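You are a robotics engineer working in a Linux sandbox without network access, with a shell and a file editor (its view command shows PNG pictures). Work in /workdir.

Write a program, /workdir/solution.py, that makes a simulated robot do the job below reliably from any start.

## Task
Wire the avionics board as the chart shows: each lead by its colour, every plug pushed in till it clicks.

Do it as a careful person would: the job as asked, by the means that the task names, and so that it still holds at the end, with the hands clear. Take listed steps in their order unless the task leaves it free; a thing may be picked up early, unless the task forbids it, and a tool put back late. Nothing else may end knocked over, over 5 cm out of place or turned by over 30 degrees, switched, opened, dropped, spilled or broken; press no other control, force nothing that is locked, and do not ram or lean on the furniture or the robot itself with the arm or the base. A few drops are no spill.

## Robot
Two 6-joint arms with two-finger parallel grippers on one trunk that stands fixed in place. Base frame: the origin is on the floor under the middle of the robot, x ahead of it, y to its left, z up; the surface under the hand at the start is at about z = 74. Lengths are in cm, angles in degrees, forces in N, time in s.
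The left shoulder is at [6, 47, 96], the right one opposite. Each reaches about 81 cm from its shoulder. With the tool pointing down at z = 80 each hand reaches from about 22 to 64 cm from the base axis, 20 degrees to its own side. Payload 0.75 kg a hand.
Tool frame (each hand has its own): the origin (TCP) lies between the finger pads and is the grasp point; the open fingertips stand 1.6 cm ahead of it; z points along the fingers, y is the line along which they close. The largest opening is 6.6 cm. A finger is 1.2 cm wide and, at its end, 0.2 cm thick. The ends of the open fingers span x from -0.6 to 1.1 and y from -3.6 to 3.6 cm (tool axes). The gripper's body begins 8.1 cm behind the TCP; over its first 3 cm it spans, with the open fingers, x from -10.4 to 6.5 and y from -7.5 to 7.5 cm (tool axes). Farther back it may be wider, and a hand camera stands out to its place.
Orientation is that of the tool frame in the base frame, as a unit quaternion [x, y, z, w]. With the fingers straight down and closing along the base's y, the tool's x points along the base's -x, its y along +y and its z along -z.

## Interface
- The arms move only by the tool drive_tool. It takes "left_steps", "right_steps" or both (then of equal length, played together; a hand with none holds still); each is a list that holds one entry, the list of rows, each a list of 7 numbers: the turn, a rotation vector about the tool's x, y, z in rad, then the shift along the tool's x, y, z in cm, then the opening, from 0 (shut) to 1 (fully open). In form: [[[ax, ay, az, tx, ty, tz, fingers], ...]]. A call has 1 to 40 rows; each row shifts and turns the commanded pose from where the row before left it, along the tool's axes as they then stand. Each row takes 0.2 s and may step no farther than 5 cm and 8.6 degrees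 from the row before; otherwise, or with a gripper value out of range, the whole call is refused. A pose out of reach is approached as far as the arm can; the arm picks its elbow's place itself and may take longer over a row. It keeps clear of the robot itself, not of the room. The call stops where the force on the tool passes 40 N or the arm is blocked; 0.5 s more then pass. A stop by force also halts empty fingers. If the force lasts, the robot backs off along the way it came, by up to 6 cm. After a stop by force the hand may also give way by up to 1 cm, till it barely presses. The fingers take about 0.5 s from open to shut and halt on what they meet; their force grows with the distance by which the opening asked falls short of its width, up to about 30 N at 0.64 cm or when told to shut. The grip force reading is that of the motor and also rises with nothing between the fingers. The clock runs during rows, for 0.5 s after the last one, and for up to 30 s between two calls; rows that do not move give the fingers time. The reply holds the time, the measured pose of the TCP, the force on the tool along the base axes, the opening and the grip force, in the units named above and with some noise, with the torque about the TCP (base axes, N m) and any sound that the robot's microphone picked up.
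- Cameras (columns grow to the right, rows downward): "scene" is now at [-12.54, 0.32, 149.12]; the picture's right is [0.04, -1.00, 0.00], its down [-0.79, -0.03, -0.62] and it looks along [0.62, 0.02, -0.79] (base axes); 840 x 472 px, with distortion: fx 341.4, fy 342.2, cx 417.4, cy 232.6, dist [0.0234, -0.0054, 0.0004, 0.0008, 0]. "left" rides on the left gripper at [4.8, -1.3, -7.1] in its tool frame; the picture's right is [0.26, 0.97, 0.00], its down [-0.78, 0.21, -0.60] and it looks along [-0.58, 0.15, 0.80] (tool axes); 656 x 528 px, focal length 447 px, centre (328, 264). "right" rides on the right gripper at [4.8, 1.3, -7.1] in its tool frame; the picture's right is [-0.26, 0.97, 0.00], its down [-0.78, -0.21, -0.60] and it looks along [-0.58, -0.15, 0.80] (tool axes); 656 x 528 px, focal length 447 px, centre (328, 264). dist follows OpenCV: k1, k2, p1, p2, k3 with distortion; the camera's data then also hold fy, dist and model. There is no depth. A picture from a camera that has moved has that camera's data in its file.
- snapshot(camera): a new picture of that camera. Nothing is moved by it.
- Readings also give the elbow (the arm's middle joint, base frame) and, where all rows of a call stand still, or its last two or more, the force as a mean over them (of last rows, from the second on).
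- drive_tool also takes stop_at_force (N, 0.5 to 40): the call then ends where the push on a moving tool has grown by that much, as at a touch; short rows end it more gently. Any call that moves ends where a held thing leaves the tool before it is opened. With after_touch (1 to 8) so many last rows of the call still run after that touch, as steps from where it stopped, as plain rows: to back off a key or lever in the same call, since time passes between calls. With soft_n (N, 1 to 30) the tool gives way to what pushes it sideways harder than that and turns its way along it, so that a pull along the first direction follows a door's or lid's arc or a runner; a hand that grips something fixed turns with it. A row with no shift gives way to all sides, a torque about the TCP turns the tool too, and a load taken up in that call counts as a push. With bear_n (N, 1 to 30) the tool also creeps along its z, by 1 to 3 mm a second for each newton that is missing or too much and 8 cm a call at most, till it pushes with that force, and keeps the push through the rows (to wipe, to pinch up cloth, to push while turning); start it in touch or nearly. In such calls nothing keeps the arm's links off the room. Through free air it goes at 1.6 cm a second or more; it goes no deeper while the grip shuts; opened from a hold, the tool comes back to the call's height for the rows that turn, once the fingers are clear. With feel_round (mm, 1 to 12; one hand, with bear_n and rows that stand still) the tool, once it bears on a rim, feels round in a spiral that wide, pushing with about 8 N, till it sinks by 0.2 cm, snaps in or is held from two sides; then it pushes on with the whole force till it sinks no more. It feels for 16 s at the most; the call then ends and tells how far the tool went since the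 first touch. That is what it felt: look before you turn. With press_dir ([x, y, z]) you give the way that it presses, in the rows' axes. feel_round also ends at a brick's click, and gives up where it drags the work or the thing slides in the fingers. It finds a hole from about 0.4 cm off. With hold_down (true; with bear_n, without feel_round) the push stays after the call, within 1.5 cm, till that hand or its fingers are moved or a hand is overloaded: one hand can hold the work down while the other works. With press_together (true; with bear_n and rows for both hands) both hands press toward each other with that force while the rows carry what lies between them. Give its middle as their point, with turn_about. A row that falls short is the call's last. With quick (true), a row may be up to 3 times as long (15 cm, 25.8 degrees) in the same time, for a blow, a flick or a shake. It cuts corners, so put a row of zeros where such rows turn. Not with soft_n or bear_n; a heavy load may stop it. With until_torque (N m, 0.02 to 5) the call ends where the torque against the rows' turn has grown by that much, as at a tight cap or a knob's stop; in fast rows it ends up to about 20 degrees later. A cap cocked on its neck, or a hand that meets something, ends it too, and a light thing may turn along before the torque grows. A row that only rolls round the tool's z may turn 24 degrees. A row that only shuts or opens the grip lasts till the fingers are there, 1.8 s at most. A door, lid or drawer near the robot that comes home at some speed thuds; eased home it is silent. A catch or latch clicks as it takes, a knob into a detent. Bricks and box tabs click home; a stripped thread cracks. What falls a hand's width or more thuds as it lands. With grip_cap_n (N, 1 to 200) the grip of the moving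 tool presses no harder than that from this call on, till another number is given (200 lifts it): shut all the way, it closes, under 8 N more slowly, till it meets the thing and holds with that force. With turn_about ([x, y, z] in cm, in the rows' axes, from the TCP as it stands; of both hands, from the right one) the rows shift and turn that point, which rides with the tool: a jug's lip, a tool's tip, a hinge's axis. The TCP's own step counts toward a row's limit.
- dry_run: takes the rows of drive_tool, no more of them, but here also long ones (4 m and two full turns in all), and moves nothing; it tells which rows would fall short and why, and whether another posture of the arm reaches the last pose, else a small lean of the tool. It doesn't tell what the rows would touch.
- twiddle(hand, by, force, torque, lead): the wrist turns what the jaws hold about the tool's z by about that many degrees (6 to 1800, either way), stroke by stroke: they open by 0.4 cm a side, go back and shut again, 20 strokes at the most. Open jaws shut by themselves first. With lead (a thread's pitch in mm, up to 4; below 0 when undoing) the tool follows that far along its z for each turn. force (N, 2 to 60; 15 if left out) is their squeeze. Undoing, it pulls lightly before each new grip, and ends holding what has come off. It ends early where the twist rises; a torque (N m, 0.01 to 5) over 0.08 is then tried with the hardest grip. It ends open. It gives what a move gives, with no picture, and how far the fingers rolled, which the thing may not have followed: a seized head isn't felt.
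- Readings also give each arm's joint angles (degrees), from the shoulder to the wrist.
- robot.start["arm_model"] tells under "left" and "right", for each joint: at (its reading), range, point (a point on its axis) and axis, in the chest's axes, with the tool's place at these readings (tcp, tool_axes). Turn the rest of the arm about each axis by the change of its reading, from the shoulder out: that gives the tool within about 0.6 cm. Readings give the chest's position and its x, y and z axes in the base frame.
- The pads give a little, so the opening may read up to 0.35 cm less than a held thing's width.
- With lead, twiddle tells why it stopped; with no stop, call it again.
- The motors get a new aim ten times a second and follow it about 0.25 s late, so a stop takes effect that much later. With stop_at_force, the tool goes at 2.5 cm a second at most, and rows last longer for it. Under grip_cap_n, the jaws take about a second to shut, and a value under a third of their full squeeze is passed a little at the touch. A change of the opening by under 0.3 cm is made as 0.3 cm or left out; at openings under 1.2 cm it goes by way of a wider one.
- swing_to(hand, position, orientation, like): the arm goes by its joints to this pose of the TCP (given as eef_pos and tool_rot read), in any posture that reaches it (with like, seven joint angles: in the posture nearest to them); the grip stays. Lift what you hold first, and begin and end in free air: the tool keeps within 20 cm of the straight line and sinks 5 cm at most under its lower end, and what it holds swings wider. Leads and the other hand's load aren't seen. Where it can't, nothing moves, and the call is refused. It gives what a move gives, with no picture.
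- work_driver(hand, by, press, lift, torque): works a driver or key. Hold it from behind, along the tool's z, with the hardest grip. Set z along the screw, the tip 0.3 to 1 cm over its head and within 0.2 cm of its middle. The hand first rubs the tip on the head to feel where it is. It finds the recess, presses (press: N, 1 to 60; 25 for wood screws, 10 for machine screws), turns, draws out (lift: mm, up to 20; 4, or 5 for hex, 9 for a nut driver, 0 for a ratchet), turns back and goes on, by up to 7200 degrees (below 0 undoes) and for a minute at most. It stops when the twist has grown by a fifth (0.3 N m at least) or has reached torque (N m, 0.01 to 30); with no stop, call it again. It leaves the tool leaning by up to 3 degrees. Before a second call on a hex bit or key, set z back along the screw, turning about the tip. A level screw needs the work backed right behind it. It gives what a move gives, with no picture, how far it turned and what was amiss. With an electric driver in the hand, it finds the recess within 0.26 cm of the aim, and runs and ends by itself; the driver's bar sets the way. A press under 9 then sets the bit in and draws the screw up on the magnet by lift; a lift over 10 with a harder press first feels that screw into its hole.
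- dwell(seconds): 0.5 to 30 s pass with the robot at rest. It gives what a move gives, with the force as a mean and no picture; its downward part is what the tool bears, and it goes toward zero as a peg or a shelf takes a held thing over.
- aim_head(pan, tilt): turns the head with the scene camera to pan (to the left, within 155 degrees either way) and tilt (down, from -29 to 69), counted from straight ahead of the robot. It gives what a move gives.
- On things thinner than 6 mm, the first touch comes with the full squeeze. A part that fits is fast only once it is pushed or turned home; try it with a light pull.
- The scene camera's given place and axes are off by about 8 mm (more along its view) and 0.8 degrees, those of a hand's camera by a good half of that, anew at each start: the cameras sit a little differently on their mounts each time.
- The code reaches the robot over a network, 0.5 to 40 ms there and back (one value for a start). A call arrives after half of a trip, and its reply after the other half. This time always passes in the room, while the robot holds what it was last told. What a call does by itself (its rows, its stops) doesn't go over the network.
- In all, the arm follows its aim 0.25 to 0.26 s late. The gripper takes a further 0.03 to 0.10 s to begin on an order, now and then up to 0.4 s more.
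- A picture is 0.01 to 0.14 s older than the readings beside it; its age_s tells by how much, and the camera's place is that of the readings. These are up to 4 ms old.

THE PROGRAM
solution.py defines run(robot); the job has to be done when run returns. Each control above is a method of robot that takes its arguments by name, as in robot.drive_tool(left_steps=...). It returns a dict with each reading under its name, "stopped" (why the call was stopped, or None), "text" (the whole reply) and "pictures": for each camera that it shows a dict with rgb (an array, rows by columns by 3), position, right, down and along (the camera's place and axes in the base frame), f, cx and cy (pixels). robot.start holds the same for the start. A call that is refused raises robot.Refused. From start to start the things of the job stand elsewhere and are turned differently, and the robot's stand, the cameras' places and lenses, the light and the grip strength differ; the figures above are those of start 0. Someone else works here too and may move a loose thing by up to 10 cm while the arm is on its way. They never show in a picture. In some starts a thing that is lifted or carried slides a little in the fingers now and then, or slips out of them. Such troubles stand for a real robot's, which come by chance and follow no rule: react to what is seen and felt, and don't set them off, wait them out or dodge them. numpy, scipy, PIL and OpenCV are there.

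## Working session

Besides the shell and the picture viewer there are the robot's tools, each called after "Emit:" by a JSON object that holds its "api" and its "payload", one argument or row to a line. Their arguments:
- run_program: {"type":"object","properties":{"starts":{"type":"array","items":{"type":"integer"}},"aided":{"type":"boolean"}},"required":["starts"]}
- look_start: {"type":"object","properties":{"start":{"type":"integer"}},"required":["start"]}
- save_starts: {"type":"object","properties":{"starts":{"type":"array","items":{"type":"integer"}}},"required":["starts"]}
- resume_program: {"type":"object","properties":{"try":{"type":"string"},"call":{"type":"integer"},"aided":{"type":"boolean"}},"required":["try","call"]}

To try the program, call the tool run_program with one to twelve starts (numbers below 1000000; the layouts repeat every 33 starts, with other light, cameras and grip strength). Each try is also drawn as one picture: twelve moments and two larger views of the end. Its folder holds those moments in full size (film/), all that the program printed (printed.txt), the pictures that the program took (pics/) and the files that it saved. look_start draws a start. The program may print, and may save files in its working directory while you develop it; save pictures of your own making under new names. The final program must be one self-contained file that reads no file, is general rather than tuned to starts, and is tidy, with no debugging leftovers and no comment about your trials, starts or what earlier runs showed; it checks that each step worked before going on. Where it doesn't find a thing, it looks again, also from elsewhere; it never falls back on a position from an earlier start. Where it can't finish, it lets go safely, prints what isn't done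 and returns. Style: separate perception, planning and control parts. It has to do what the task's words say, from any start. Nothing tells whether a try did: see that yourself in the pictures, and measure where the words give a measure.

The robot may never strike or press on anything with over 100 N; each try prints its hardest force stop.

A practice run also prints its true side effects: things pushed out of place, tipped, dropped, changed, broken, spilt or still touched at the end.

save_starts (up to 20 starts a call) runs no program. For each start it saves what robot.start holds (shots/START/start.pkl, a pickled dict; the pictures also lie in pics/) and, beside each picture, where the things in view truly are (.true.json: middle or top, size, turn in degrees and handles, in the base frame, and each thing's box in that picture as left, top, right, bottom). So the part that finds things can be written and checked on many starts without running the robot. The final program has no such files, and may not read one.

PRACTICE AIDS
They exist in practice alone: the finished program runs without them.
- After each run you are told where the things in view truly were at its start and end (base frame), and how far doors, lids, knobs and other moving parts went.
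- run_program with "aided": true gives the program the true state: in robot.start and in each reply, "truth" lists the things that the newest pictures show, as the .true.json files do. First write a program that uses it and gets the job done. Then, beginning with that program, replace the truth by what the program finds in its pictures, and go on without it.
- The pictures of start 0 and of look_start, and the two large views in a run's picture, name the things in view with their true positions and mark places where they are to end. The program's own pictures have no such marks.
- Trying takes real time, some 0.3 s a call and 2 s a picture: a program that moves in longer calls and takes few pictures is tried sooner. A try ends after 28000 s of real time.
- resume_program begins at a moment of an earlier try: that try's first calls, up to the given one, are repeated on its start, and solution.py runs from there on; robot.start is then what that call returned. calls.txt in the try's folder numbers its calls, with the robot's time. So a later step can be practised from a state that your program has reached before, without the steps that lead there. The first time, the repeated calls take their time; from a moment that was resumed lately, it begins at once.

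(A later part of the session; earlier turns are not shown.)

```bash
cd /workdir && cat src/0_head.py src/a_geometry.py src/b_models.py
```

```text
"""Wires the avionics board with two arms.

One hand lifts a lead by a plug, the other takes the end that then hangs free, and both plugs are pushed
home from above. The hand cameras calibrate the arms on the board's sockets and measure every plug.
"""
from dataclasses import dataclass, replace
from itertools import permutations, product

import cv2
import numpy as np
from scipy.spatial.transform import Rotation

# =============================================================================
# Geometry (cm, radians unless a name says degrees; poses are 4 x 4 matrices)
# =============================================================================

UP = np.array([0.0, 0.0, 1.0])


def first(option):
    return option[0]


def unit(v):
    return v / np.maximum(np.linalg.norm(v, axis=-1, keepdims=True), 1e-9)


def rotation(rotvec):
    return cv2.Rodrigues(np.asarray(rotvec, float))[0]


def rotvec_of(R):
    return Rotation.from_matrix(R).as_rotvec()


def pose(R=None, p=(0, 0, 0)):
    T = np.eye(4)
    if R is not None:
        T[:3, :3] = R
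    T[:3, 3] = p
    return T


def inverse(T):
    return pose(T[:3, :3].T, -T[:3, :3].T @ T[:3, 3])


def carry(T, points):
    """Points given in frame T, in T's parent frame."""
    return np.asarray(points, float) @ T[:3, :3].T + T[:3, 3]


def nudged(T, twist):
    """T shifted by twist[:3] and turned by twist[3:], along its own axes."""
    return T @ pose(rotation(twist[3:6]), twist[:3])


def twist_between(A, B):
    D = inverse(A) @ B
    return np.r_[D[:3, 3], rotvec_of(D[:3, :3])]


def shifted(T, offset):
    return pose(T[:3, :3], T[:3, 3] + offset)


def blend(A, B, share):
    return nudged(A, share * twist_between(A, B))


def heading(azimuth_deg):
    a = np.radians(azimuth_deg)
    return np.array([np.cos(a), np.sin(a), 0.0])


def azimuth_of(v):
    return np.degrees(np.arctan2(v[1], v[0]))


def angle_between(a, b):
    return np.degrees(np.arccos(np.clip(unit(a) @ unit(b), -1, 1)))


def frame_along(z, y_hint):
    """Axes with the given z, and y as near to the hint as may be."""
    z = unit(np.asarray(z, float))
    x = unit(np.cross(y_hint, z))
    return np.column_stack([x, np.cross(z, x), z])


def tool_axes(azimuth_deg, tilt_deg):
    """Fingers down and closing across the azimuth, their tips swung towards it by the tilt."""
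    t = np.radians(tilt_deg)
    return frame_along(heading(azimuth_deg) * np.sin(t) - UP * np.cos(t), heading(azimuth_deg + 90))


def spread(shift, turn_deg):
    """Covariance of a twist from standard deviations (one or three of each)."""
    return np.diag(np.r_[np.broadcast_to(shift, 3), np.radians(np.broadcast_to(turn_deg, 3))] ** 2)


class Chain:
    """The six moving joints of an arm."""

    def __init__(self, model, chest):
        self.moving = [i for i, (low, high) in enumerate(model["range"]) if high > low]
        self.zero = np.radians(model["at"])[self.moving]
        self.limits = np.radians(model["range"])[self.moving]
        self.points = carry(chest, np.array(model["point"])[self.moving])
        self.axes = unit(np.array(model["axis"])[self.moving] @ chest[:3, :3].T)
        axes = Rotation.from_matrix(np.transpose(model["tool_axes"])).as_matrix()
        self.tool = chest @ pose(axes, model["tcp"])
        self.shoulder = self.points[1]

    def links(self, q):
        """Tool pose, and each joint's point and axis."""
        R, t = np.eye(3), np.zeros(3)
        points, axes = np.empty((6, 3)), np.empty((6, 3))
        for i, turn in enumerate(q - self.zero):
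            points[i], axes[i] = R @ self.points[i] + t, R @ self.axes[i]
            R = R @ rotation(self.axes[i] * turn)
            t = points[i] - R @ self.points[i]
        return pose(R, t) @ self.tool, points, axes

    def forward(self, q):
        return self.links(q)[0]

    def jacobian(self, q):
        """Tool pose, and the tool's twist in base axes for each joint."""
        T, points, axes = self.links(q)
        return T, np.vstack([np.cross(axes, T[:3, 3] - points).T, axes.T])

    def posture(self, goal):
        """Joint angles for a tool pose with the elbow up and the wrist bent forward, or None beyond reach."""
        upper, fore = self.points[2] - self.shoulder, self.points[4] - self.points[2]
        wrist = carry(goal @ inverse(self.tool), self.points[4]) - self.shoulder
        a, b, c = (np.linalg.norm(v) for v in (upper, fore, wrist))
        if not 15 < c < a + b:
            return None
        ahead = unit((upper + fore) * [1, 1, 0])
        rise = np.arcsin(wrist[2] / c)
        upper_turn = rise + np.arccos((a * a + c * c - b * b) / (2 * a * c)) - np.arctan2(upper[2], upper @ ahead)
        fore_turn = rise - np.arccos((b * b + c * c - a * a) / (2 * b * c)) - np.arctan2(fore[2], fore @ ahead)
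        senses = np.sign([self.axes[0, 2], *np.cross(self.axes[1:3], ahead)[:, 2]])
        turns = senses * [np.radians(azimuth_of(wrist) - azimuth_of(ahead)), upper_turn, fore_turn - upper_turn]
        arm = np.linalg.multi_dot([rotation(axis * turn) for axis, turn in zip(self.axes, turns)])
        basis = np.column_stack([self.axes[3], self.axes[4], np.cross(self.axes[3], self.axes[4])])
        M = basis.T @ arm.T @ goal[:3, :3] @ self.tool[:3, :3].T @ rotation(self.axes[4] * self.zero[4]) @ basis
        bend = np.arccos(np.clip(M[0, 0], -1, 1)) - self.zero[4]
        q = self.zero + np.r_[turns, np.arctan2(M[1, 0], -M[2, 0]), bend, np.arctan2(M[0, 1], M[0, 2])]
        return (q + np.pi) % (2 * np.pi) - np.pi

    def between(self, start, end, shares, lift=0.0):
        """Joint angles on the way: the wrist's joints turn evenly and the tool goes straight, or in an arch."""
        a, b = self.forward(start)[:3, 3], self.forward(end)[:3, 3]
        path, bend = [], np.zeros(6)
        for share in shares:
            q = start + share * (end - start)
            for _ in range(3):
                T, J = self.jacobian(q + bend)
                J, miss = J[:3, :3], a + share * (b - a) + lift * np.sin(np.pi * share) ** 0.7 * UP - T[:3, 3]
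                bend[:3] += np.clip(np.linalg.solve(J.T @ J + 2 * np.eye(3), J.T @ miss), -0.2, 0.2)
            path.append(q + bend)
        return path

    def solve(self, goal, q):
        """Joint angles for a tool pose, near q."""
        q, weight = np.array(q), np.array([1, 1, 1, 20, 20, 20.0])
        for _ in range(20):
            T, J = self.jacobian(q)
            miss = weight * np.r_[goal[:3, 3] - T[:3, 3], rotvec_of(goal[:3, :3] @ T[:3, :3].T)]
            if np.abs(miss).max() < 2e-3:
                break
            J = J * weight[:, None]
            step = np.linalg.solve(J.T @ J + 0.05 * np.eye(6), J.T @ miss)
            q += step * min(1.0, 0.4 / np.abs(step).max())
        return q

# =============================================================================
# What the things of the job and the gripper are like
# =============================================================================

SIDES = ("left", "right")
OTHER = {"left": "right", "right": "left"}
OUTWARD = {"left": 1, "right": -1}

# The board's frame lies in the plane of the sockets, amid the flight controller's; x points away from the robot.
SOCKETS = {
    "CH1": (2, 4.8), "CH2": (2, 1.6), "CH3": (2, -1.6), "CH4": (2, -4.8),
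    "RADIO": (-2, 4.8), "SERVO V": (-2, 1.6), "LOGIC V": (-2, -1.6), "SENSOR": (-2, -4.8),
    "AILERON": (7, 15), "ELEVATOR": (7, 5), "RUDDER": (7, -5), "FLAP": (7, -15),
    "5 V": (-8.4, 2.6), "6 V": (-8.4, -2.6), "RECEIVER": (-7.6, 15), "TILT SENSOR": (-7.6, -15),
}
SOCKET_HEIGHT, PLATE_DEPTH, PLATE_HALF = 3.2, 2.1, (11.6, 20.4)
# Each module's top: middle, half size and colour.
MODULES = [
    ((-0.3, 0), (4.1, 7.2), (150, 186, 157)), ((-8.4, 0), (2.2, 5), (197, 191, 170)),
    ((-7.65, 15), (2.25, 3), (175, 164, 194)), ((-7.65, -15), (2.25, 3), (167, 190, 211)),
    *(((6.7, y), (1.8, 2.4), (197, 198, 195)) for y in (15, 5, -5, -15)),
]
USUAL_TABLE_Z = 74.0
CORD_LENGTH, CORD_WIDTH, BODY_LENGTH, RELIEF_LENGTH, PLAY = 23.0, 0.35, 2.6, 0.9, 0.075


def floor_depth(board, place):
    """How far under the sockets' plane a thing comes to lie at a place."""
    at = carry(inverse(board), place)[:2]
    if any((abs(at - middle) < size).all() for middle, size, _ in MODULES):
        return 0
    return PLATE_DEPTH if (abs(at) < PLATE_HALF).all() else SOCKET_HEIGHT


def ring(radius, z):
    turn = np.linspace(0, 2 * np.pi, 20, endpoint=False)
    return np.column_stack([radius * np.cos(turn), radius * np.sin(turn), np.full(20, z)])


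def slab(half_x, half_y, z):
    return np.array([(x, y, z) for x in (-half_x, half_x) for y in (-half_y, half_y)], float)


class Plug:
    """A kind of plug. Its frame is on the shoulder that meets the socket; z runs to the tip, y along its width."""

    def __init__(self, thickness, width, pin_thickness, pin_width, pin_length):
        self.thickness, self.width, self.pin_length = thickness, width, pin_length
        self.round = thickness == width
        r, back = width / 2, -BODY_LENGTH
        if self.round:
            body = [ring(r - 0.04, 0), ring(r, -0.05), ring(r, back + 0.25), ring(r - 0.1, back)]
            pin = [ring(pin_width / 2, 0), ring(pin_width / 2, pin_length - 0.35), ring(pin_width / 4, pin_length)]
            self.mouth = ring(pin_width / 2 + PLAY, 0)
        else:
            body = [slab(thickness / 2 - x, r - y, z) for inset, x, y in ((0, .1, .1), (.1, 0, .1), (.1, .1, 0))
                    for z in (-inset, back + inset)]
            pin = [slab(pin_thickness / 2, pin_width / 2, z) for z in (0, pin_length - 0.3)]
            pin.append(slab(pin_thickness / 4, pin_width / 2, pin_length))
            self.mouth = slab(pin_thickness / 2 + PLAY, pin_width / 2 + PLAY, 0)
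        relief = [ring(0.35, back), ring(0.25, back - RELIEF_LENGTH)]
        self.parts = [np.vstack(part) for part in (body, relief, pin)]
        self.tip = np.array([0, 0, pin_length])


JACK, BARREL, USB = Plug(1.2, 1.2, 0.35, 0.35, 1.4), Plug(1.2, 1.2, 0.55, 0.55, 1.0), Plug(1.0, 1.7, 0.45, 1.22, 0.9)
MIDDLE = np.array([0, 0, -BODY_LENGTH / 2])
CORD_END = np.array([0, 0, -BODY_LENGTH - RELIEF_LENGTH])


@dataclass(frozen=True)
class Lead:
    colour: str
    plug: Plug
    sockets: tuple


# The chart, in an order that leaves the way to each socket free: the far row first.
CHART = (
    Lead("orange", JACK, ("CH3", "ELEVATOR")), Lead("green", JACK, ("CH2", "RUDDER")),
    Lead("yellow", JACK, ("CH1", "AILERON")), Lead("blue", JACK, ("CH4", "FLAP")),
    Lead("white", USB, ("RADIO", "RECEIVER")), Lead("purple", USB, ("SENSOR", "TILT SENSOR")),
    Lead("red", BARREL, ("SERVO V", "6 V")), Lead("black", BARREL, ("LOGIC V", "5 V")),
)
# Hue and its tolerance in degrees, and the least saturation.
HUES = {"red": (1, 11, 0.42), "orange": (24, 9, 0.55), "yellow": (50, 11, 0.5), "green": (140, 20, 0.47),
        "blue": (219, 18, 0.45), "purple": (270, 20, 0.36)}

FULL_GAP = 6.6
# Sections of a finger along the tool's z: its span in x, and in y from the gripping plane outward.
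FINGER = ((1.71, (-0.23, 0.78), (0.01, 0.2)), (-2.0, (-1.56, 1.48), (0.38, 1.96)), (-5.2, (-3.0, 2.6), (0.7, 3.3)))


def finger_parts(gap, first=0):
    """The two fingers between a section and the next, as convex parts in the tool's frame."""
    return [np.array([(x, sign * (gap / 2 + y), z) for z, xs, ys in FINGER[first:first + 2] for x in xs for y in ys])
            for sign in (1, -1)]


def gripper_balls(side, gap):
    """The gripper as rows of centre (tool frame) and radius."""
    edges = ((1.55, -0.1, 0.63, 0.1, 0.17), (0.9, -0.25, 0.65, 0.3, 0.3), (0.1, -0.4, 0.65, 0.55, 0.45),
             (-0.9, -0.55, 0.65, 0.85, 0.65), (-2.1, -0.8, 0.7, 1.15, 0.85), (-3.6, -1.4, 1.3, 1.1, 1.0),
             (-5.2, -2.0, 2.0, 1.1, 1.1), (-6.7, -1.8, 1.4, 1.1, 1.1))
    fingers = [(x, sign * (gap / 2 + y), z, r) for z, *xs, y, r in edges for x in xs for sign in (1, -1)]
    rail = [(x, y, -8.6, 1.6) for x in (-1.5, 0.3) for y in np.linspace(-6.1, 6.1, 7)]
    camera = [(5.4, -1.3 * OUTWARD[side], -8.0, 1.4), (3.2, -1.3 * OUTWARD[side], -8.8, 1.0)]
    housing = [(x, y, z, 1.7) for x, z in ((-10.1, -11.7), (-7.7, -12.6)) for y in (-0.9, 0.9)]
    wrist = [(-4.8, 0, -12.5, 2.0), (0, 0, -12, 3.2), (0, 0, -15.5, 3.2), (0, 0, -19.5, 3.4)]
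    return np.array(fingers + rail + camera + housing + wrist)
```

```bash
cd /workdir && cat src/c_picture.py src/d_plugs.py
```

```text
# =============================================================================
# Perception: pictures and outlines
# =============================================================================

def ramp(x, low, high):
    """0 at low, 1 at high, linear between."""
    return np.clip((x - low) / (high - low), 0, 1)


class Picture:
    """A colour-balanced picture with its lens and its camera's best known pose."""

    def __init__(self, data, gains=(1, 1, 1)):
        rgb = data["rgb"].astype(np.float32) * np.float32(gains)
        self.focal = float(data["f"])
        self.centre = np.array([data["cx"], data["cy"]]) - 0.5
        if "dist" in data:
            lens = np.array([[self.focal, 0, data["cx"]], [0, data.get("fy", self.focal), data["cy"]], [0, 0, 1]])
            ideal = np.array([[self.focal, 0, data["cx"]], [0, self.focal, data["cy"]], [0, 0, 1]])
            rgb = cv2.undistort(rgb, lens, np.array(data["dist"], float), None, ideal)
        self.rgb = cv2.GaussianBlur(rgb, (0, 0), 0.7)
        self.size = np.array(rgb.shape[1::-1])
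        axes = np.column_stack([data["right"], data["down"], data["along"]])
        self.pose = pose(Rotation.from_matrix(axes).as_matrix(), data["position"])
        self.hidden = np.zeros(rgb.shape[:2], np.uint8)

    def pixels(self, seen):
        """Pixels of points in the camera's frame."""
        return self.focal * seen[..., :2] / np.maximum(seen[..., 2:], 0.5) + self.centre

    def project(self, points):
        return self.pixels(carry(inverse(self.pose), points))

    def rays(self, pixels):
        flat = (np.asarray(pixels, float) - self.centre) / self.focal
        return unit(np.concatenate([flat, np.ones_like(flat[..., :1])], -1)) @ self.pose[:3, :3].T

    def on_level(self, pixels, z):
        """Where the pixels' rays meet a level plane."""
        rays, eye = self.rays(pixels), self.pose[:3, 3]
        return eye + rays * (z - eye[2]) / np.minimum(rays[..., 2:], -1e-3)

    def shows(self, pixels, margin=3):
        inside = ((pixels > margin) & (pixels < self.size - 1 - margin)).all(-1)
        return inside & (lookup(self.hidden, pixels) == 0)

    def slopes(self, T, points):
        """Pixels of an object's points, and their change with a twist of its pose T in the camera's frame."""
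        seen = carry(T, points)
        depth = np.maximum(seen[:, 2], 0.5)
        lens = np.zeros((len(seen), 2, 3))
        lens[:, 0, 0] = lens[:, 1, 1] = 1
        lens[:, :, 2] = -seen[:, :2] / depth[:, None]
        shift = self.focal / depth[:, None, None] * lens @ T[:3, :3]
        return self.pixels(seen), np.concatenate([shift, np.cross(points[:, None], shift)], 2)


def lookup(image, pixels):
    """Nearest pixels' values."""
    at = np.rint(pixels).astype(np.int32)
    return image[np.clip(at[..., 1], 0, image.shape[0] - 1), np.clip(at[..., 0], 0, image.shape[1] - 1)]


def sample(image, grid):
    """Interpolated values on a two-dimensional grid of pixels."""
    return cv2.remap(image, grid.astype(np.float32), None, cv2.INTER_LINEAR, borderMode=cv2.BORDER_REPLICATE)


def outline(picture, parts, T, count=110):
    """Points on the common outline of convex parts: place on the object, outward normal in the picture, part."""
    rings = []
    for corners in parts:
        pixels = picture.pixels(carry(T, corners))
        order = cv2.convexHull(pixels.astype(np.float32), returnPoints=False).ravel()
        sides = np.roll(pixels[order], -1, 0) - pixels[order]
        normals = unit(sides[:, ::-1] * [1, -1])
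        rings.append((corners[order], pixels[order], normals, np.linalg.norm(sides, axis=1)))
    step = max(2.0, sum(ring[3].sum() for ring in rings) / count)
    found = []
    for i, (corners, pixels, normals, lengths) in enumerate(rings):
        ends = np.cumsum(lengths)
        along = np.arange(step / 2, ends[-1], step)
        side = np.searchsorted(ends, along)
        share = 1 - (ends[side] - along) / lengths[side]
        points = corners[side] + share[:, None] * (np.roll(corners, -1, 0) - corners)[side]
        at = picture.pixels(carry(T, points))
        free = np.ones(len(at), bool)
        for j, (_, other, other_normals, _) in enumerate(rings):
            if j != i:
                free &= np.einsum("pkd,kd->pk", at[:, None] - other, other_normals).max(1) > 1.5
        found.append((points[free], normals[side][free], np.full(free.sum(), i)))
    return [np.concatenate(column) for column in zip(*found)]


def find_edges(picture, pixels, normals, reach, belongs, depth):
    """Offset of the likeliest colour step along each normal, and how clear it is (0 to 1).

    belongs(inner, outer) rates the colours on the two sides of each step, up to depth pixels from it.
    """
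    offsets, margin = np.arange(-reach, reach + 0.01, 0.5), 2 * depth
    grid = pixels[:, None] + np.arange(-reach - depth, reach + depth + 0.01, 0.5)[None, :, None] * normals[:, None]
    aside = 1.2 * (normals[:, ::-1] * [1, -1])[:, None]
    colours = sum(sample(picture.rgb, grid + k * aside) for k in (-1, 0, 1)) / 3

    def beside(distance):
        return [colours[:, margin + k:margin + k + len(offsets)] for k in (-int(2 * distance), int(2 * distance))]

    inner, outer = beside(2)
    across = outer - inner
    contrast = np.linalg.norm(across, axis=2)
    slope = np.einsum("psc,psc->ps", np.subtract(*beside(0.5)), -across) / (contrast + 1e-3)
    rating = np.maximum(belongs(inner, outer), 0.9 * belongs(*beside(depth)))
    peak = np.zeros_like(slope, bool)
    peak[:, 1:-1] = (slope[:, 1:-1] >= slope[:, :-2]) & (slope[:, 1:-1] > slope[:, 2:])
    score = peak * np.sqrt(np.maximum(slope, 0)) * rating * np.exp(-0.7 * (offsets / reach) ** 2)
    rows, best = np.arange(len(pixels)), np.clip(score.argmax(1), 1, len(offsets) - 2)
    before, at, after = (slope[rows, best + k] for k in (-1, 0, 1))
    fine = np.clip(0.25 * (after - before) / np.maximum(2 * at - before - after, 1e-3), -0.3, 0.3)
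    clear = (score[rows, best] > 0) * ramp(contrast[rows, best], 7, 25) * ramp(rating[rows, best], 0.1, 0.5)
    return offsets[best] + fine, clear


def fit_outline(picture, parts, prior, covariance, belongs, reaches, start, usable=None, depth=2):
    """Pose in the camera's frame that lays an object's outline on the picture's edges.

    Gives the pose, its covariance, and the share of each part's visible outline that lies on an edge.
    """
    T, bias = start, 0.0
    pull = np.zeros((7, 7))
    pull[:6, :6], pull[6, 6] = np.linalg.inv(covariance), 1 / 0.4 ** 2
    for reach in reaches:
        points, normals, part = outline(picture, parts, T)
        pixels = picture.pixels(carry(T, points))
        keep = picture.shows(pixels) & (True if usable is None else usable(points))
        if keep.sum() < 8:
            return T, covariance, np.zeros(len(parts))
        points, normals, part, pixels = points[keep], normals[keep], part[keep], pixels[keep]
        offsets, clear = find_edges(picture, pixels, normals, reach, lambda a, b: belongs(a, b, part[:, None]), depth)
        edges = np.sum(pixels * normals, 1) + offsets
        for tolerance in np.maximum(reach * np.array([0.7, 0.4, 0.25, 0.2]), 0.7):
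            pixels, slopes = picture.slopes(T, points)
            misses = edges - np.sum(pixels * normals, 1) - bias
            J = np.c_[np.einsum("pd,pdk->pk", normals, slopes), np.ones(len(misses))]
            weights = clear / (1 + (misses / tolerance) ** 2) ** 2 / (1.5 * tolerance) ** 2
            information = J.T * weights @ J + pull
            step = np.linalg.solve(information, J.T @ (weights * misses) + pull @ np.r_[twist_between(T, prior), -bias])
            T, bias = nudged(T, step), bias + step[6]
    agrees = clear * (np.abs(misses) < 1.5)
    support = np.array([agrees[part == i].sum() / max(3, np.sum(part == i)) for i in range(len(parts))])
    return T, np.linalg.inv(information)[:6, :6], support

# =============================================================================
# Perception: plugs
# =============================================================================

def likeness(rgb, colour):
    """How like a lead's colour each pixel is, 0 to 1."""
    red, green, blue = rgb[..., 0], rgb[..., 1], rgb[..., 2]
    value = np.maximum(np.maximum(red, green), blue)
    chroma = value - np.minimum(np.minimum(red, green), blue)
    saturation = chroma / (value + 6)
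    if colour == "white":
        return ramp(saturation, 0.26, 0.16) * np.interp(value, (38, 62, 130), (0, 0.65, 1))
    if colour == "black":
        return ramp(value, 85, 55) * ramp(chroma, 20, 11)
    hue, tolerance, least = HUES[colour]
    turn = np.degrees(np.arctan2((green - blue) * 0.866, red - (green + blue) / 2)) - hue
    return ramp(np.abs((turn + 180) % 360 - 180), 1.4 * tolerance, 0.7 * tolerance) * ramp(saturation, least - 0.08, least + 0.04)


def edge_rating(inner, outer, contrast=1.0):
    """How well an edge suits a lead, from the likeness on its two sides."""
    return np.maximum(ramp(inner - outer, 0.1, 0.6), 0.55 * inner * contrast)


@dataclass
class Sighting:
    """A plug's pose, with the covariance of a twist of it and a mark from 0 to 1 for how well it was seen."""
    pose: np.ndarray
    covariance: np.ndarray
    mark: float = 0.0

    @property
    def middle(self):
        return carry(self.pose, MIDDLE)


class EdgeMaps:
    """For each of 16 directions, where a shrunk picture has the edge of something in a lead's colour."""
    PAD = 64

    def __init__(self, picture, colour, scale):
        self.scale = scale
        rgb = cv2.resize(picture.rgb, None, fx=scale, fy=scale, interpolation=cv2.INTER_AREA)
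        hidden = cv2.resize(picture.hidden, rgb.shape[1::-1], interpolation=cv2.INTER_NEAREST) > 0
        like = likeness(rgb, colour).astype(np.float32)
        self.size = np.array(like.shape[::-1])
        self.inside, self.edges = self.padded(like, hidden, 0.6), []
        for turn in np.arange(16) * np.pi / 8:
            moves = [np.float32([[1, 0, d * np.cos(turn)], [0, 1, d * np.sin(turn)]]) for d in (1.5, -1.5)]
            (like_in, like_out), (rgb_in, rgb_out) = (
                [cv2.warpAffine(image, move, like.shape[::-1], borderMode=cv2.BORDER_REPLICATE) for move in moves]
                for image in (like, rgb))
            contrast = ramp(np.abs(rgb_in - rgb_out).sum(2), 12, 45)
            self.edges.append(self.padded(cv2.dilate(edge_rating(like_in, like_out, contrast) * contrast, None), hidden, 0.35))

    def padded(self, image, hidden, neutral):
        return np.pad(np.where(hidden, neutral, image).astype(np.float32), self.PAD, constant_values=neutral)

    def scores(self, picture, plug, T, low, high):
        """How well a plug that looks as at T fits with its middle at each pixel from low to high."""
        middle = picture.pixels(carry(T, MIDDLE))
        points, normals, part = outline(picture, plug.parts, T, 60)
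        points, normals = points[part < 2], normals[part < 2]
        directions = np.rint(np.arctan2(normals[:, 1], normals[:, 0]) * 8 / np.pi).astype(int) % 16
        core = [MIDDLE + 0.6 * (point - MIDDLE) for point in points[::3]]

        def mean(images, places):
            total = np.zeros((high - low)[::-1], np.float32)
            for image, pixel in zip(images, picture.pixels(carry(T, places))):
                x, y = low + self.PAD + np.clip(np.rint((pixel - middle) * self.scale).astype(int), -self.PAD, self.PAD)
                total += image[y:y + total.shape[0], x:x + total.shape[1]]
            return total / len(places)

        return mean([self.edges[k] for k in directions], points) * mean([self.inside] * len(core), core)


def search_plug(picture, lead, guesses, radius, count=3):
    """Rough poses (camera frame) where the picture shows a plug like one of the guesses, within radius of the first.

    For each of the best places it gives the few most likely turns.
    """
    middle = carry(guesses[0], MIDDLE)
    if middle[2] < 4:
        return []
    density = picture.focal / middle[2]
    maps = EdgeMaps(picture, lead.colour, min(1.0, 13 / density))
    centre, reach = picture.pixels(middle) * maps.scale, radius * density * maps.scale
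    low, high = (np.clip(centre + d, 0, maps.size).astype(int) for d in (-reach, reach + 1))
    if (high <= low).any():
        return []
    scores = np.array([maps.scores(picture, lead.plug, T, low, high) for T in guesses])
    turns, span, found = np.array([T[:3, :3].ravel() for T in guesses]), int(0.7 * density * maps.scale), []
    best = scores.max(0)
    for _ in range(count):
        if best.max() < 0.2:
            break
        place = np.array(np.unravel_index(best.argmax(), best.shape))
        (top, left), (bottom, right) = np.maximum(place - span, 0), place + span + 1
        near, least = scores[:, top:bottom, left:right].copy(), 0.7 * best.max()
        for _ in range(3):
            if near.max() < least:
                break
            k, y, x = np.unravel_index(near.argmax(), near.shape)
            was, pixel = carry(guesses[k], MIDDLE), (low + [left + x, top + y] + 0.5) / maps.scale - 0.5
            found.append(shifted(guesses[k], np.r_[(pixel - picture.centre) / picture.focal, 1] * was[2] - was))
            near[turns @ turns[k] > 1 + 2 * np.cos(0.4)] = 0
        cv2.circle(best, (int(place[1]), int(place[0])), 2 * span, 0, -1)
    return found


def cord_evidence(picture, lead, T):
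    """How clearly a cord of the lead's colour leaves a plug at T in the camera's frame, 0 to 1."""
    end, middle = carry(T, [CORD_END, MIDDLE])
    density, origin = picture.focal / end[2], picture.pixels(end) @ [1, 1j]
    ways = np.exp(1j * (np.angle(origin - picture.pixels(middle) @ [1, 1j]) + np.radians(np.arange(-60, 61, 6))))
    spots = [origin + density * ways[:, None] * (np.linspace(0.3, 1.8, 8) + 1j * aside) for aside in (0, 0.42, -0.42)]
    grids = [np.stack([spot.real, spot.imag], -1) for spot in spots]
    cord, *sides = (sample(picture.rgb, grid) for grid in grids)
    contrast = np.min([np.linalg.norm(cord - side, axis=2) for side in sides], 0)
    evidence = np.sqrt(likeness(cord, lead.colour)) * ramp(contrast, 6, 20)
    return np.where(picture.shows(grids[0]), evidence, 0.5).mean(1).max()


def fit_plug(picture, lead, prior, covariance, start):
    """Sighting in the camera's frame that comes of fitting the plug's outline from a rough pose."""
    def belongs(inner, outer, part):
        metal = 0.5 * ramp(np.ptp(inner, axis=-1) / (inner.max(-1) + 6), 0.4, 0.25)
        return np.where(part == 2, metal, edge_rating(likeness(inner, lead.colour), likeness(outer, lead.colour)))

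    density = picture.focal / carry(start, MIDDLE)[2]
    reaches = [max(3, round(density * size)) for size in (0.25, 0.15, 0.08)]
    T, covariance, support = fit_outline(picture, lead.plug.parts, prior, covariance, belongs, reaches, start,
                                         depth=int(np.clip(0.15 * density, 2, 7)))
    core = picture.pixels(carry(T, MIDDLE + 0.6 * (lead.plug.parts[0] - MIDDLE)))
    core = core[picture.shows(core)]
    filled = likeness(lookup(picture.rgb, core), lead.colour).mean() if len(core) > 3 else 0.0
    mark = np.r_[support, cord_evidence(picture, lead, T)] @ [0.5, 0.22, 0.08, 0.2] * ramp(filled, 0.2, 0.7)
    return Sighting(T, covariance, float(mark))


def turned_about_middle(T, rotvec):
    return T @ pose(None, MIDDLE) @ pose(rotation(rotvec)) @ pose(None, -MIDDLE)


def likely_poses(T, covariance):
    """Poses in the camera's frame that cover the looks which a plug may have, T first."""
    def steps(variance, step, most):
        count = min(most, int(2.2 * np.sqrt(variance) / step + 0.5))
        return step * np.array(sorted(range(-count, count + 1), key=abs))

    middle = carry(T, MIDDLE)
    sight = T[:3, :3].T @ unit(middle)
    level, crosswise, turning = unit(sight * [1, 1, 0]), unit(np.cross(sight, UP)), covariance[3:, 3:]
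    return [shifted(nudged(turned_about_middle(T, level * turn + crosswise * lean), np.r_[0, 0, 0, UP * roll]), middle * np.expm1(far))
            for far in steps(sight @ covariance[:3, :3] @ sight / (middle @ middle), 0.12, 2)
            for turn in steps(level @ turning @ level, 0.17, 4)
            for lean in steps(crosswise @ turning @ crosswise, 0.45, 2)
            for roll in steps(turning[2, 2], 0.5, 3)]


def find_plug(picture, lead, expected, widenings=(), least=0.45):
    """The best sighting of a plug near where it is expected, or None. The search is widened till the plug shows clearly."""
    prior, best = inverse(picture.pose) @ expected.pose, (least, None)
    for stage, widening in enumerate((0, *widenings)):
        covariance = expected.covariance + widening
        radius = 0.5 + 3 * np.sqrt(np.diag(covariance)[:3].max())
        free = np.r_[1, 1, 1, 1, 1, not lead.plug.round]
        for start in search_plug(picture, lead, likely_poses(prior, covariance * np.outer(free, free)), radius):
            seen = fit_plug(picture, lead, prior, covariance, start)
            miss = twist_between(prior, seen.pose)
            best = max(best, (seen.mark - 0.008 * miss @ np.linalg.solve(covariance, miss) - 0.05 * stage, seen), key=first)
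        if best[0] > 0.82:
            break
    return best[1] and Sighting(picture.pose @ best[1].pose, best[1].covariance, best[1].mark)


def lying_pose(middle, direction, on_edge):
    """Pose of a plug that lies level, flat or on its narrow side."""
    direction = unit(direction * [1, 1, 0])
    return pose(frame_along(direction, UP if on_edge else np.cross(direction, UP)), middle) @ pose(None, -MIDDLE)


def lies_on_edge(plug, T):
    return not plug.round and abs(T[2, 1]) > 0.7


def resting_place(picture, pixel, height, board):
    """Where a point is that shows at a pixel and lies at a height over a module, the plate or the table."""
    for depth in (0, PLATE_DEPTH, SOCKET_HEIGHT):
        place = picture.on_level(pixel, board[2, 3] - depth + height)
        if floor_depth(board, place) <= depth:
            return place


def lying_plugs(picture, lead, board):
    """All sightings of a lead's plugs that lie about, best first."""
    plug, to_camera = lead.plug, inverse(picture.pose)
    centre = picture.on_level(picture.centre, board[2, 3] - PLATE_DEPTH)
    guesses = [to_camera @ lying_pose(centre, heading(a), on_edge) for on_edge in {False, not plug.round} for a in range(0, 360, 10)]
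    fits, found = [], []
    for T in search_plug(picture, lead, guesses, 60, 8):
        rough = picture.pose @ T
        on_edge = lies_on_edge(plug, rough)
        middle = resting_place(picture, picture.pixels(carry(T, MIDDLE)), (plug.width if on_edge else plug.thickness) / 2, board)
        T = to_camera @ lying_pose(middle, rough[:3, 2], on_edge)
        seen = fit_plug(picture, lead, T, lying_doubt(on_edge, 0.4, 1, 10, 4), T)
        fits.append(Sighting(picture.pose @ seen.pose, seen.covariance, seen.mark - 0.04 * on_edge))
    for seen in sorted(fits, key=lambda sighting: -sighting.mark):
        if seen.mark > 0.62 and all(np.linalg.norm(seen.middle - other.middle) > 3 for other in found):
            found.append(seen)
    return found


def lying_doubt(on_edge, height, place, turn_deg, lean_deg):
    if on_edge:
        return spread((place, height, place), (lean_deg, turn_deg, lean_deg))
    return spread((height, place, place), (turn_deg, lean_deg, lean_deg))


def clutter(picture, lead, sighting):
    """How much of other leads lies where the fingers would come down beside a plug, 0 to 1."""
    along = unit(sighting.pose[:3, 2] * [1, 1, 0])
    offsets = np.linspace(0.1, 1.1, 9) + lead.plug.width / 2
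    points = [sighting.middle - 0.4 * UP + a * along + b * np.cross(along, UP)
              for a in np.linspace(-1.2, 1.2, 7) for b in np.r_[offsets, -offsets]]
    pixels = picture.project(points)
    colours = lookup(picture.rgb, pixels)
    others = np.max([likeness(colours, other.colour) for other in CHART if other is not lead], 0)
    return min(1.0, 8 * np.mean((others > 0.5) & picture.shows(pixels)))
```

```bash
cd /workdir && cat src/e_board.py src/f_planning.py
```

```text
# =============================================================================
# Perception: the board, the fingers, and the arms' calibration
# =============================================================================

def top_view(picture, z, corner, size, step):
    """The picture laid onto a level plane; rows run along x and columns along y from the corner."""
    x, y = np.meshgrid(*(c + step * np.arange(s / step) for c, s in zip(corner, size)), indexing="ij")
    return sample(picture.rgb, picture.project(np.stack([x, y, np.full_like(x, z)], -1)))


def locate_board(picture, table_z):
    """The board's x, y and turn in a picture from afar, or None."""
    corner, step = np.array([10.0, -60.0]), 0.25
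    view = top_view(picture, table_z + SOCKET_HEIGHT, corner, (70, 110), step).mean(2)
    half = np.array(PLATE_HALF) + 1
    x, y = np.meshgrid(*(np.arange(-h, h + 0.01, step) for h in half), indexing="ij")
    best = (0.5, None)
    for turn in np.radians(np.arange(-16, 16.1, 2)):
        along, across = x * np.cos(turn) + y * np.sin(turn), y * np.cos(turn) - x * np.sin(turn)
        tops = sum((abs(along - middle[0]) < size[0]) & (abs(across - middle[1]) < size[1]) for middle, size, _ in MODULES)
        match = cv2.matchTemplate(view, tops.astype(np.float32), cv2.TM_CCOEFF_NORMED)
        if match.max() > best[0]:
            best = (match.max(), np.r_[corner + half + step * np.array(np.unravel_index(match.argmax(), match.shape)), turn])
    return best[1]


def locate_table(picture, table_z):
    """The y of the mat's right edge, where the wall stands."""
    red, green, blue = np.moveaxis(top_view(picture, table_z, (35, -90), (30, 60), 0.5), 2, 0)
    mat = np.flatnonzero(np.mean((green > 1.18 * red) & (green > blue), 0) > 0.2)
    return -90 + 0.5 * mat[0] if len(mat) else -60.0


def dark_spots(picture):
    """Pixels of the middles of dark, compact spots on light ground."""
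    grey = picture.rgb.mean(2)
    ground = cv2.morphologyEx(grey, cv2.MORPH_CLOSE, cv2.getStructuringElement(cv2.MORPH_RECT, (33, 33)))
    count, labels, stats, middles = cv2.connectedComponentsWithStats(((grey < 0.62 * ground) & (ground > 85)).astype(np.uint8))
    spots = []
    for i in range(1, count):
        x, y, width, height, area = stats[i]
        if 9 < area < 2000 and picture.shows(np.array([[x, y], [x + width - 1, y + height - 1]]), 0).all():
            inside = np.argwhere(labels[y:y + height, x:x + width] == i)
            narrow, wide = np.linalg.eigvalsh(np.cov(inside.T) + np.eye(2) / 12)
            if area > 0.9 * 4 * np.pi * np.sqrt(narrow * wide) and narrow > max(0.9, 0.03 * wide):
                spots.append(middles[i])
    return np.reshape(spots, (-1, 2))


def find_mouth(picture, plug, expected):
    """The pixel of a socket's middle in a picture from near by, or None. The mouth is glossy, so only its outline counts."""
    def unlike_top(colours):
        light = colours.sum(-1, keepdims=True) + 10
        return 6 * np.linalg.norm(colours / light - top / (top.sum() + 10), axis=-1) + 0.6 * abs(np.log(light[..., 0] / top.sum()))

    def belongs(inner, outer, _):
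        return ramp(unlike_top(outer), 0.4, 0.22) * ramp(unlike_top(inner) - unlike_top(outer), 0, 0.12)

    prior, best = inverse(picture.pose) @ expected, (0.58, None)
    grid = np.array([(x, y, 0) for x in np.linspace(-0.75, 0.75, 7) for y in np.linspace(-0.75, 0.75, 7)])
    top = np.median(lookup(picture.rgb, picture.pixels(carry(prior, 1.5 * grid))), 0)
    for shift in sorted(grid, key=np.linalg.norm):
        T, _, support = fit_outline(picture, [plug.mouth], prior, spread((0.5, 0.5, 0.03), (0.1, 0.1, 0.7)), belongs, (8, 5, 3),
                                    prior @ pose(None, shift), depth=4)
        best = max(best, (support[0] - 0.2 * np.linalg.norm((T - prior)[:3, 3]), picture.pixels(T[:3, 3])), key=first)
        if best[0] > 0.85:
            break
    return best[1]


def match_pattern(expected, spots, radius, tolerance):
    """Index pairs of expected pixels and spots that agree under one shift, small turn and small change of scale."""
    pattern, spots = expected @ [1, 1j], spots @ [1, 1j]
    changes = [scale * np.exp(1j * turn) for scale in (1, 0.94, 1.06) for turn in (0, -0.04, 0.04, -0.08, 0.08)]
    best, best_distances = 0, np.full((len(pattern), 1), np.inf)
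    for i, j in np.argwhere(abs(pattern[:, None] - spots) < radius):
        for change in changes if radius > 4 * tolerance else [1]:
            distances = abs(((pattern - pattern[i]) * change + spots[j])[:, None] - spots)
            score = np.exp(-(distances.min(1) / tolerance) ** 2).sum() - 0.5 * abs(pattern[i] - spots[j]) / radius
            if score > best:
                best, best_distances = score, distances
    paired = np.flatnonzero(best_distances.min(1) < 1.3 * tolerance)
    return paired, best_distances.argmin(1)[paired]


def colour_gains(picture, board):
    """Gains for red, green and blue that give the modules' tops their own colours; None if too few show."""
    ratios = []
    for middle, size, colour in MODULES:
        pixels = picture.project(carry(board, [(middle[0] + size[0] * x, middle[1] + size[1] * y, 0)
                                               for x in np.linspace(-0.7, 0.7, 5) for y in np.linspace(-0.7, 0.7, 5)]))
        seen = lookup(picture.rgb, pixels[picture.shows(pixels)])
        if len(seen) > 12 and np.median(seen, 0).max() < 250:
            ratio = colour / np.median(seen, 0)
            ratios.append(ratio / ratio.mean())
    return np.median(ratios, 0) if len(ratios) > 2 else None


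def hide_fingers(picture, mount, gap):
    """Marks the pixels that a hand's own fingers cover."""
    for part in finger_parts(gap) + finger_parts(gap, 1):
        corners = np.clip(picture.pixels(carry(inverse(mount), part)), -2e4, 2e4)
        cv2.fillConvexPoly(picture.hidden, cv2.convexHull(corners.astype(np.int32)), 1)
    picture.hidden = cv2.dilate(picture.hidden, np.ones((7, 7), np.uint8))


def fit_fingers(picture, mount, gap):
    """The camera's pose on the tool and its covariance, from the fingertips' outline; None if they aren't clear."""
    def belongs(inner, outer, _):
        return ramp(inner.max(-1), 115, 80) * ramp(outer.mean(-1) - inner.mean(-1), 5, 25)

    def near_tip(points):
        return carry(mount, points)[:, 2] > -1.3

    parts, best = [carry(inverse(mount), part) for part in finger_parts(gap)], (0.7, None)
    starts = product((0, -0.45, 0.45, -0.9, 0.9), (0, -0.45, 0.45, -0.9, 0.9), (0, -0.7, 0.7, -1.4, 1.4))
    for start in sorted(starts, key=lambda shift: np.linalg.norm(np.divide(shift, (1, 1, 1.6)))):
        T, covariance, support = fit_outline(picture, parts, np.eye(4), spread((0.4, 0.4, 0.7), 0.5), belongs,
                                             (30, 20, 12, 7, 4), pose(None, start), near_tip)
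        if support.min() > best[0]:
            best = (support.min(), (mount @ inverse(T), covariance))
        if best[0] > 0.85:
            break
    return best[1]


class Calibration:
    """Kalman estimate of the board's pose and of how each hand truly lies beside its motors' readings.

    For each arm it holds the joints' offsets, their give under the arm's weight, a twist of the camera's
    mount, and a twist of the tool that holds only near the posture of the last look.
    """
    BOARD = slice(0, 4)
    BOARD_DOUBT = np.diag([2.5, 2.5, 0.3, np.radians(3)]) ** 2
    LOCAL_DOUBT = spread(0.12, 0.25)
    LOCAL_RANGE = np.radians(25)
    LEVERS = np.array([50, 45, 25, 8, 8, 3.0])

    def __init__(self, chains, mounts):
        self.chains, self.mounts = chains, dict(mounts)
        self.last_look = {side: np.zeros(6) for side in SIDES}
        self.state, self.covariance = np.zeros(52), np.zeros((52, 52))
        for side in SIDES:
            offsets, give, mount, local = self.blocks(side)
            self.covariance[offsets, offsets] = np.diag(np.radians([1, 1, 1.2, 2.5, 2.5, 2.5]) ** 2)
            self.covariance[give, give] = np.diag(np.radians([0, 0.6, 0.6, 0.6, 0.6, 0.3]) ** 2)
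            self.covariance[mount, mount], self.covariance[local, local] = spread(0.4, 0.5), self.LOCAL_DOUBT

    @staticmethod
    def blocks(side):
        first = 4 + 24 * SIDES.index(side)
        return [slice(first + 6 * k, first + 6 * k + 6) for k in range(4)]

    def restart(self, block, value, covariance):
        self.state[block], self.covariance[block], self.covariance[:, block] = value, 0, 0
        self.covariance[block, block] = covariance

    def place_board(self, x, y, z, turn):
        self.restart(self.BOARD, (x, y, z, turn), self.BOARD_DOUBT)

    def place_camera(self, side, mount, covariance):
        self.mounts[side] = mount
        self.restart(self.blocks(side)[2], 0, covariance + spread(0.03, 0.05))

    def board(self, state=None):
        x, y, z, turn = (self.state if state is None else state)[self.BOARD]
        return pose(rotation(UP * turn), (x, y, z))

    def socket(self, name):
        return carry(self.board(), [*SOCKETS[name], 0])

    def mount(self, side, state=None):
        return nudged(self.mounts[side], (self.state if state is None else state)[self.blocks(side)[2]])

    def nearness(self, side, q):
        return np.exp(-np.sum(((q - self.last_look[side]) / self.LOCAL_RANGE) ** 2))

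    def tool(self, side, q, state=None):
        """The tool's true pose at these readings."""
        offsets, give, _, local = ((self.state if state is None else state)[block] for block in self.blocks(side))
        T, points, axes = self.chains[side].links(q)
        load = np.cross(axes, carry(T, [-1.5, 0, -12]) - points)[:, 2] / self.LEVERS
        return nudged(self.chains[side].forward(q + offsets + give * load), local * self.nearness(side, q))

    def camera(self, side, q, state=None):
        return self.tool(side, q, state) @ self.mount(side, state)

    def readings_for(self, side, goal, q):
        """The readings near q that put the tool truly at the goal."""
        chain = self.chains[side]
        for _ in range(3):
            q = chain.solve(goal @ inverse(self.tool(side, q)) @ chain.forward(q), q)
        return q

    def observe(self, side, q, picture, names, spots, least):
        """Corrects the estimate by the spots in a picture that are named sockets, if there are enough. Gives their number."""
        local, keep = self.blocks(side)[3], np.ones(len(self.state))
        keep[local] = self.nearness(side, q)
        self.state, self.covariance = self.state * keep, self.covariance * np.outer(keep, keep)
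        self.covariance[local, local] += (1 - keep[local][0] ** 2) * self.LOCAL_DOUBT
        self.last_look[side] = q
        holes = np.array([[*SOCKETS[name], 0] for name in names]).reshape(-1, 3)

        def predict(state):
            seen = carry(inverse(self.camera(side, q, state)) @ self.board(state), holes)
            return picture.pixels(seen), seen[:, 2]

        def linearise(state):
            pixels, depths = predict(state)
            slopes = np.zeros((*pixels.shape, len(state)))
            for k in np.r_[self.BOARD, self.blocks(side)[0].start:local.stop]:
                slopes[..., k] = (predict(state + 1e-4 * (np.arange(len(state)) == k))[0] - pixels) / 1e-4
            return pixels, slopes, depths

        state, covariance, paired = self.state, self.covariance, []
        for _ in range(3):
            pixels, slopes, depths = linearise(state)
            near = np.flatnonzero((depths > 4) & (abs(pixels - picture.centre) < picture.size / 2 + 60).all(1))
            if len(near) < least or len(spots) < least:
                return 0
            doubt = np.sqrt(np.median(np.einsum("pdk,kl,pdl->p", slopes[near], covariance, slopes[near])))
            tolerance = np.clip(0.3 * doubt + 3, 4, 12)
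            paired, partners = match_pattern(pixels[near], spots, 3 * doubt + 5 if len(holes) > 1 else np.inf, tolerance)
            if len(paired) < least:
                return 0
            H = slopes[near[paired]].reshape(-1, len(state))
            misses = (spots[partners] - pixels[near[paired]]).ravel() + H @ (state - self.state)
            gain = self.covariance @ H.T @ np.linalg.inv(H @ self.covariance @ H.T + 1.2 ** 2 * np.eye(len(H)))
            state, covariance = self.state + gain @ misses, self.covariance - gain @ H @ self.covariance
        self.state, self.covariance = state, (covariance + covariance.T) / 2
        picture.pose = self.camera(side, q)
        return len(paired)

# =============================================================================
# Planning: where the hands may be, and how they get there
# =============================================================================

PINCH = np.array([0.2, 0, 0.9])
PLUG_GRIP = np.array([0, 0, -1.5])
CORD_GRIP = CORD_END - [0, 0, 2.5]
SLANT, CORD_SLANT = 50, 75
TIP_BALLS = 12
CORD_ARCH = 1.5


def grip_pose(point, slant, across=False):
    """A plug's pose in the tool's frame, pinched at a point, with its pin slanting from the fingers towards the camera."""
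    axes = rotation([0, np.radians(slant), 0]) @ rotation([0, 0, np.pi / 2 * across])
    return pose(axes, PINCH) @ pose(None, -point)


def upright(place, azimuth):
    """Pose of a plug that points down, with its width across the azimuth."""
    return pose(tool_axes(azimuth, 0), place)


def hanging_from(cord_end, direction, length):
    """Where the middle of a plug comes to rest on a length of cord that leaves its hold in a direction."""
    bend = angle_between(direction, -UP) / 180
    aside = unit(direction * [1, 1, 0]) * 4.1 * bend ** 2
    return cord_end + aside - UP * (length - 4.2 * bend ** 2 + MIDDLE[2] - CORD_END[2])


@dataclass
class Stance:
    """A hand's true pose with the arm's joint angles, the balls that it fills, and how awkward it is."""
    side: str
    tool: np.ndarray
    q: np.ndarray
    balls: np.ndarray
    cost: float


def cheapest(options, key=first):
    """The option of the least cost, or None if none is possible."""
    best = min(options, key=key, default=None)
    return None if best is None or key(best) == np.inf else best


def best_stance(stances):
    return cheapest(stances, lambda stance: stance.cost)


def gap_between(balls, others):
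    if not len(others):
        return np.inf
    apart = np.linalg.norm(balls[:, None, :3] - others[None, :, :3], axis=2)
    return (apart - balls[:, 3:] - others[:, 3]).min()


def crowding(gap, least, plenty):
    """Cost of a clearance: none from plenty on, and endless under the least."""
    lack = max(0.0, (plenty - gap) / (plenty - least))
    return np.inf if lack > 1 else 10 * lack ** 2 + 20 * lack ** 10


class MouthSearch:
    """Where a socket's mouth may lie beside the aim, along the camera's line of sight and across it."""
    CATCH, HEIGHT_PER_DEPTH = 0.13, -0.6

    def __init__(self, azimuth, doubt):
        self.axes = np.array([heading(azimuth), heading(azimuth + 90)])
        self.places = np.array(list(product(np.linspace(-0.6, 0.6, 25), repeat=2)))
        self.odds, self.touched = (1 + np.sum((self.places / doubt) ** 2, 1) / 5) ** -3.5, False

    def caught(self, places):
        """The chance that a pin set down at each of these places slips into a mouth at each place."""
        return np.exp(-(np.linalg.norm(places[..., None, :] - self.places, axis=-1) / self.CATCH) ** 3)

    def best(self):
        return self.places[np.argmax(self.caught(self.places) @ self.odds)] @ self.axes

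    def missed(self, offset):
        """Takes in where the pin came to stand. A top that is higher than it looked is also nearer to the camera."""
        self.odds *= 1 - 0.85 * self.caught(self.axes @ offset)
        if not self.touched:
            self.odds *= 0.2 + np.exp(-((offset[2] - self.HEIGHT_PER_DEPTH * self.places[:, 0]) / 0.1) ** 2)
        self.touched = True


class Planner:
    """Knows what stands in the room, and rates poses and ways of the hands.

    Up to whim is added to each cost at random, so that a step that has failed is next tried in another way.
    """
    STAND = ((-20, 0, 70), (40, 70, 15))

    def __init__(self, calibration, wall_y):
        self.calibration, self.chains, self.wall_y = calibration, calibration.chains, wall_y
        self.seated = {}
        self.whim, self.dice = 0.0, np.random.default_rng(0)
        depth = SOCKET_HEIGHT / 2
        modules = [((*middle, -depth), (*size, depth)) for middle, size, _ in MODULES]
        others = [((0, 0, -SOCKET_HEIGHT), (*PLATE_HALF, SOCKET_HEIGHT - PLATE_DEPTH)),
                  ((10.3, 0, 0), (1.2, PLATE_HALF[1], 4.2)), ((29, 0, 0), (10, 24, 30)), ((0, 0, -SOCKET_HEIGHT - 50), (200, 200, 50))]
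        self.boxes = np.array(modules + others)

    @property
    def table_z(self):
        return self.calibration.board()[2, 3] - SOCKET_HEIGHT

    def free_sockets(self):
        return [name for name in SOCKETS if name not in self.seated]

    def plug_balls(self, seated):
        """The plugs in these sockets with the first bit of their cords."""
        return np.array([(*self.calibration.socket(name) + height * UP, radius) for name, plug in seated.items()
                         for height, radius in ((0.9, plug.width / 2), (2.0, plug.width / 2), (3.1, 0.35), (4.0, 0.1))]).reshape(-1, 4)

    def room_gap(self, balls):
        """Least clearance between the balls and what is fixed in the room."""
        def to_boxes(points, boxes):
            beyond = np.abs(points[:, None] - boxes[:, 0]) - boxes[:, 1]
            return (np.linalg.norm(np.maximum(beyond, 0), axis=2) + np.minimum(beyond.max(2), 0)).min(1)

        on_board = to_boxes(carry(inverse(self.calibration.board()), balls[:, :3]), self.boxes)
        nearest = np.minimum.reduce([on_board, to_boxes(balls[:, :3], np.array([self.STAND])), balls[:, 1] - self.wall_y - 1.5])
        return (nearest - balls[:, 3]).min()

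    def balls(self, side, tool, q, gap):
        local = gripper_balls(side, gap)
        points = self.chains[side].links(q)[1]
        forearm = [(*points[4] + share * (points[2] - points[4]), 3.5) for share in (0.17, 0.34, 0.5, 0.75, 1)]
        return np.vstack([np.column_stack([carry(tool, local[:, :3]), local[:, 3]]), forearm])

    @staticmethod
    def strain(q):
        """Cost of a posture that nears a joint's stop, the straight elbow or the straight wrist."""
        _, shoulder, elbow, twist, bend, roll = np.degrees(q)
        return (crowding(shoulder, -28, -10) + crowding(-shoulder, -65, -56) + crowding(elbow, 30, 52)
                + crowding(-elbow, -165, -145) + crowding(-abs(twist), -160, -110) + crowding(bend, 12, 28)
                + crowding(-bend, -120, -108) + crowding(-abs(roll), -167, -145))

    def stance(self, side, tool, gap, others=(), seated=None):
        """Rates a hand's pose among the room, the seated plugs and other stances; the fingertips may touch the room."""
        q = self.chains[side].posture(tool)
        cost = np.inf if q is None else self.strain(q)
        if cost == np.inf:
            return Stance(side, tool, q, np.zeros((0, 4)), cost)
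        balls = self.balls(side, tool, q, gap)
        cost += crowding(self.room_gap(balls[TIP_BALLS:]), 0.1, 1.5)
        cost += crowding(gap_between(balls, self.plug_balls(self.seated if seated is None else seated)), -0.4, 1.2)
        cost += max((crowding(gap_between(balls, other.balls), 1.5, 5) for other in others), default=0)
        return Stance(side, tool, q, balls, cost + self.whim * self.dice.random())

    def route(self, starts, goals, gaps, tether, detours):
        """Legs that take the hands from their readings to the goals' with room to spare, or None.

        A leg is a goal for each hand that moves and the height of its arch. tether(tools) tells by how much
        the lead in hand would be overstretched. The detours are readings to go by if no direct way is free.
        """
        plugs = np.vstack([self.plug_balls(self.seated) + [0, 0, rise, 0] for rise in (0, CORD_ARCH)])

        def room(postures):
            tools = {side: self.calibration.tool(side, postures[side]) for side in SIDES}
            balls = {side: self.balls(side, tools[side], postures[side], gaps[side]) for side in SIDES}
            fixed = min(min(self.room_gap(balls[side]), gap_between(balls[side], plugs)) for side in goals)
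            return np.array([fixed, gap_between(*balls.values()), -tether(tools)])

        def shortfall(postures, legs, bearable):
            postures, worst = dict(postures), 0.0
            for ends, lift in legs:
                shares = np.linspace(0, 1, 16)[1:]
                paths = {side: self.chains[side].between(postures[side], ends[side], shares, lift) for side in ends}
                for k in range(len(shares)):
                    postures.update({side: path[k] for side, path in paths.items()})
                    worst = max(worst, (wanted - room(postures)).max())
                    if worst >= bearable:
                        return worst
            return worst

        def direct(postures, ends, bearable):
            orders = [[ends]] + [[{side: ends[side]} for side in order] for order in permutations(ends) if len(ends) > 1]
            best = (bearable, None)
            for lift, order in product((0, 4, 8, 14), orders):
                legs = [(part, lift) for part in order]
                best = min(best, (shortfall(postures, legs, best[0]), legs), key=first)
                if best[0] <= 0:
                    break
            return best

        wanted = np.minimum.reduce([[2.5, 3.0, 0.0], room(starts), room({**starts, **goals})]) - 0.3
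        best = direct(starts, goals, 1.2)
        for via in detours:
            if best[0] < 0.5:
                break
            there = direct(starts, via, best[0])
            onward = direct({**starts, **via}, goals, best[0]) if there[1] else there
            if onward[1]:
                best = (max(there[0], onward[0]), there[1] + onward[1])
        return best[1]
```

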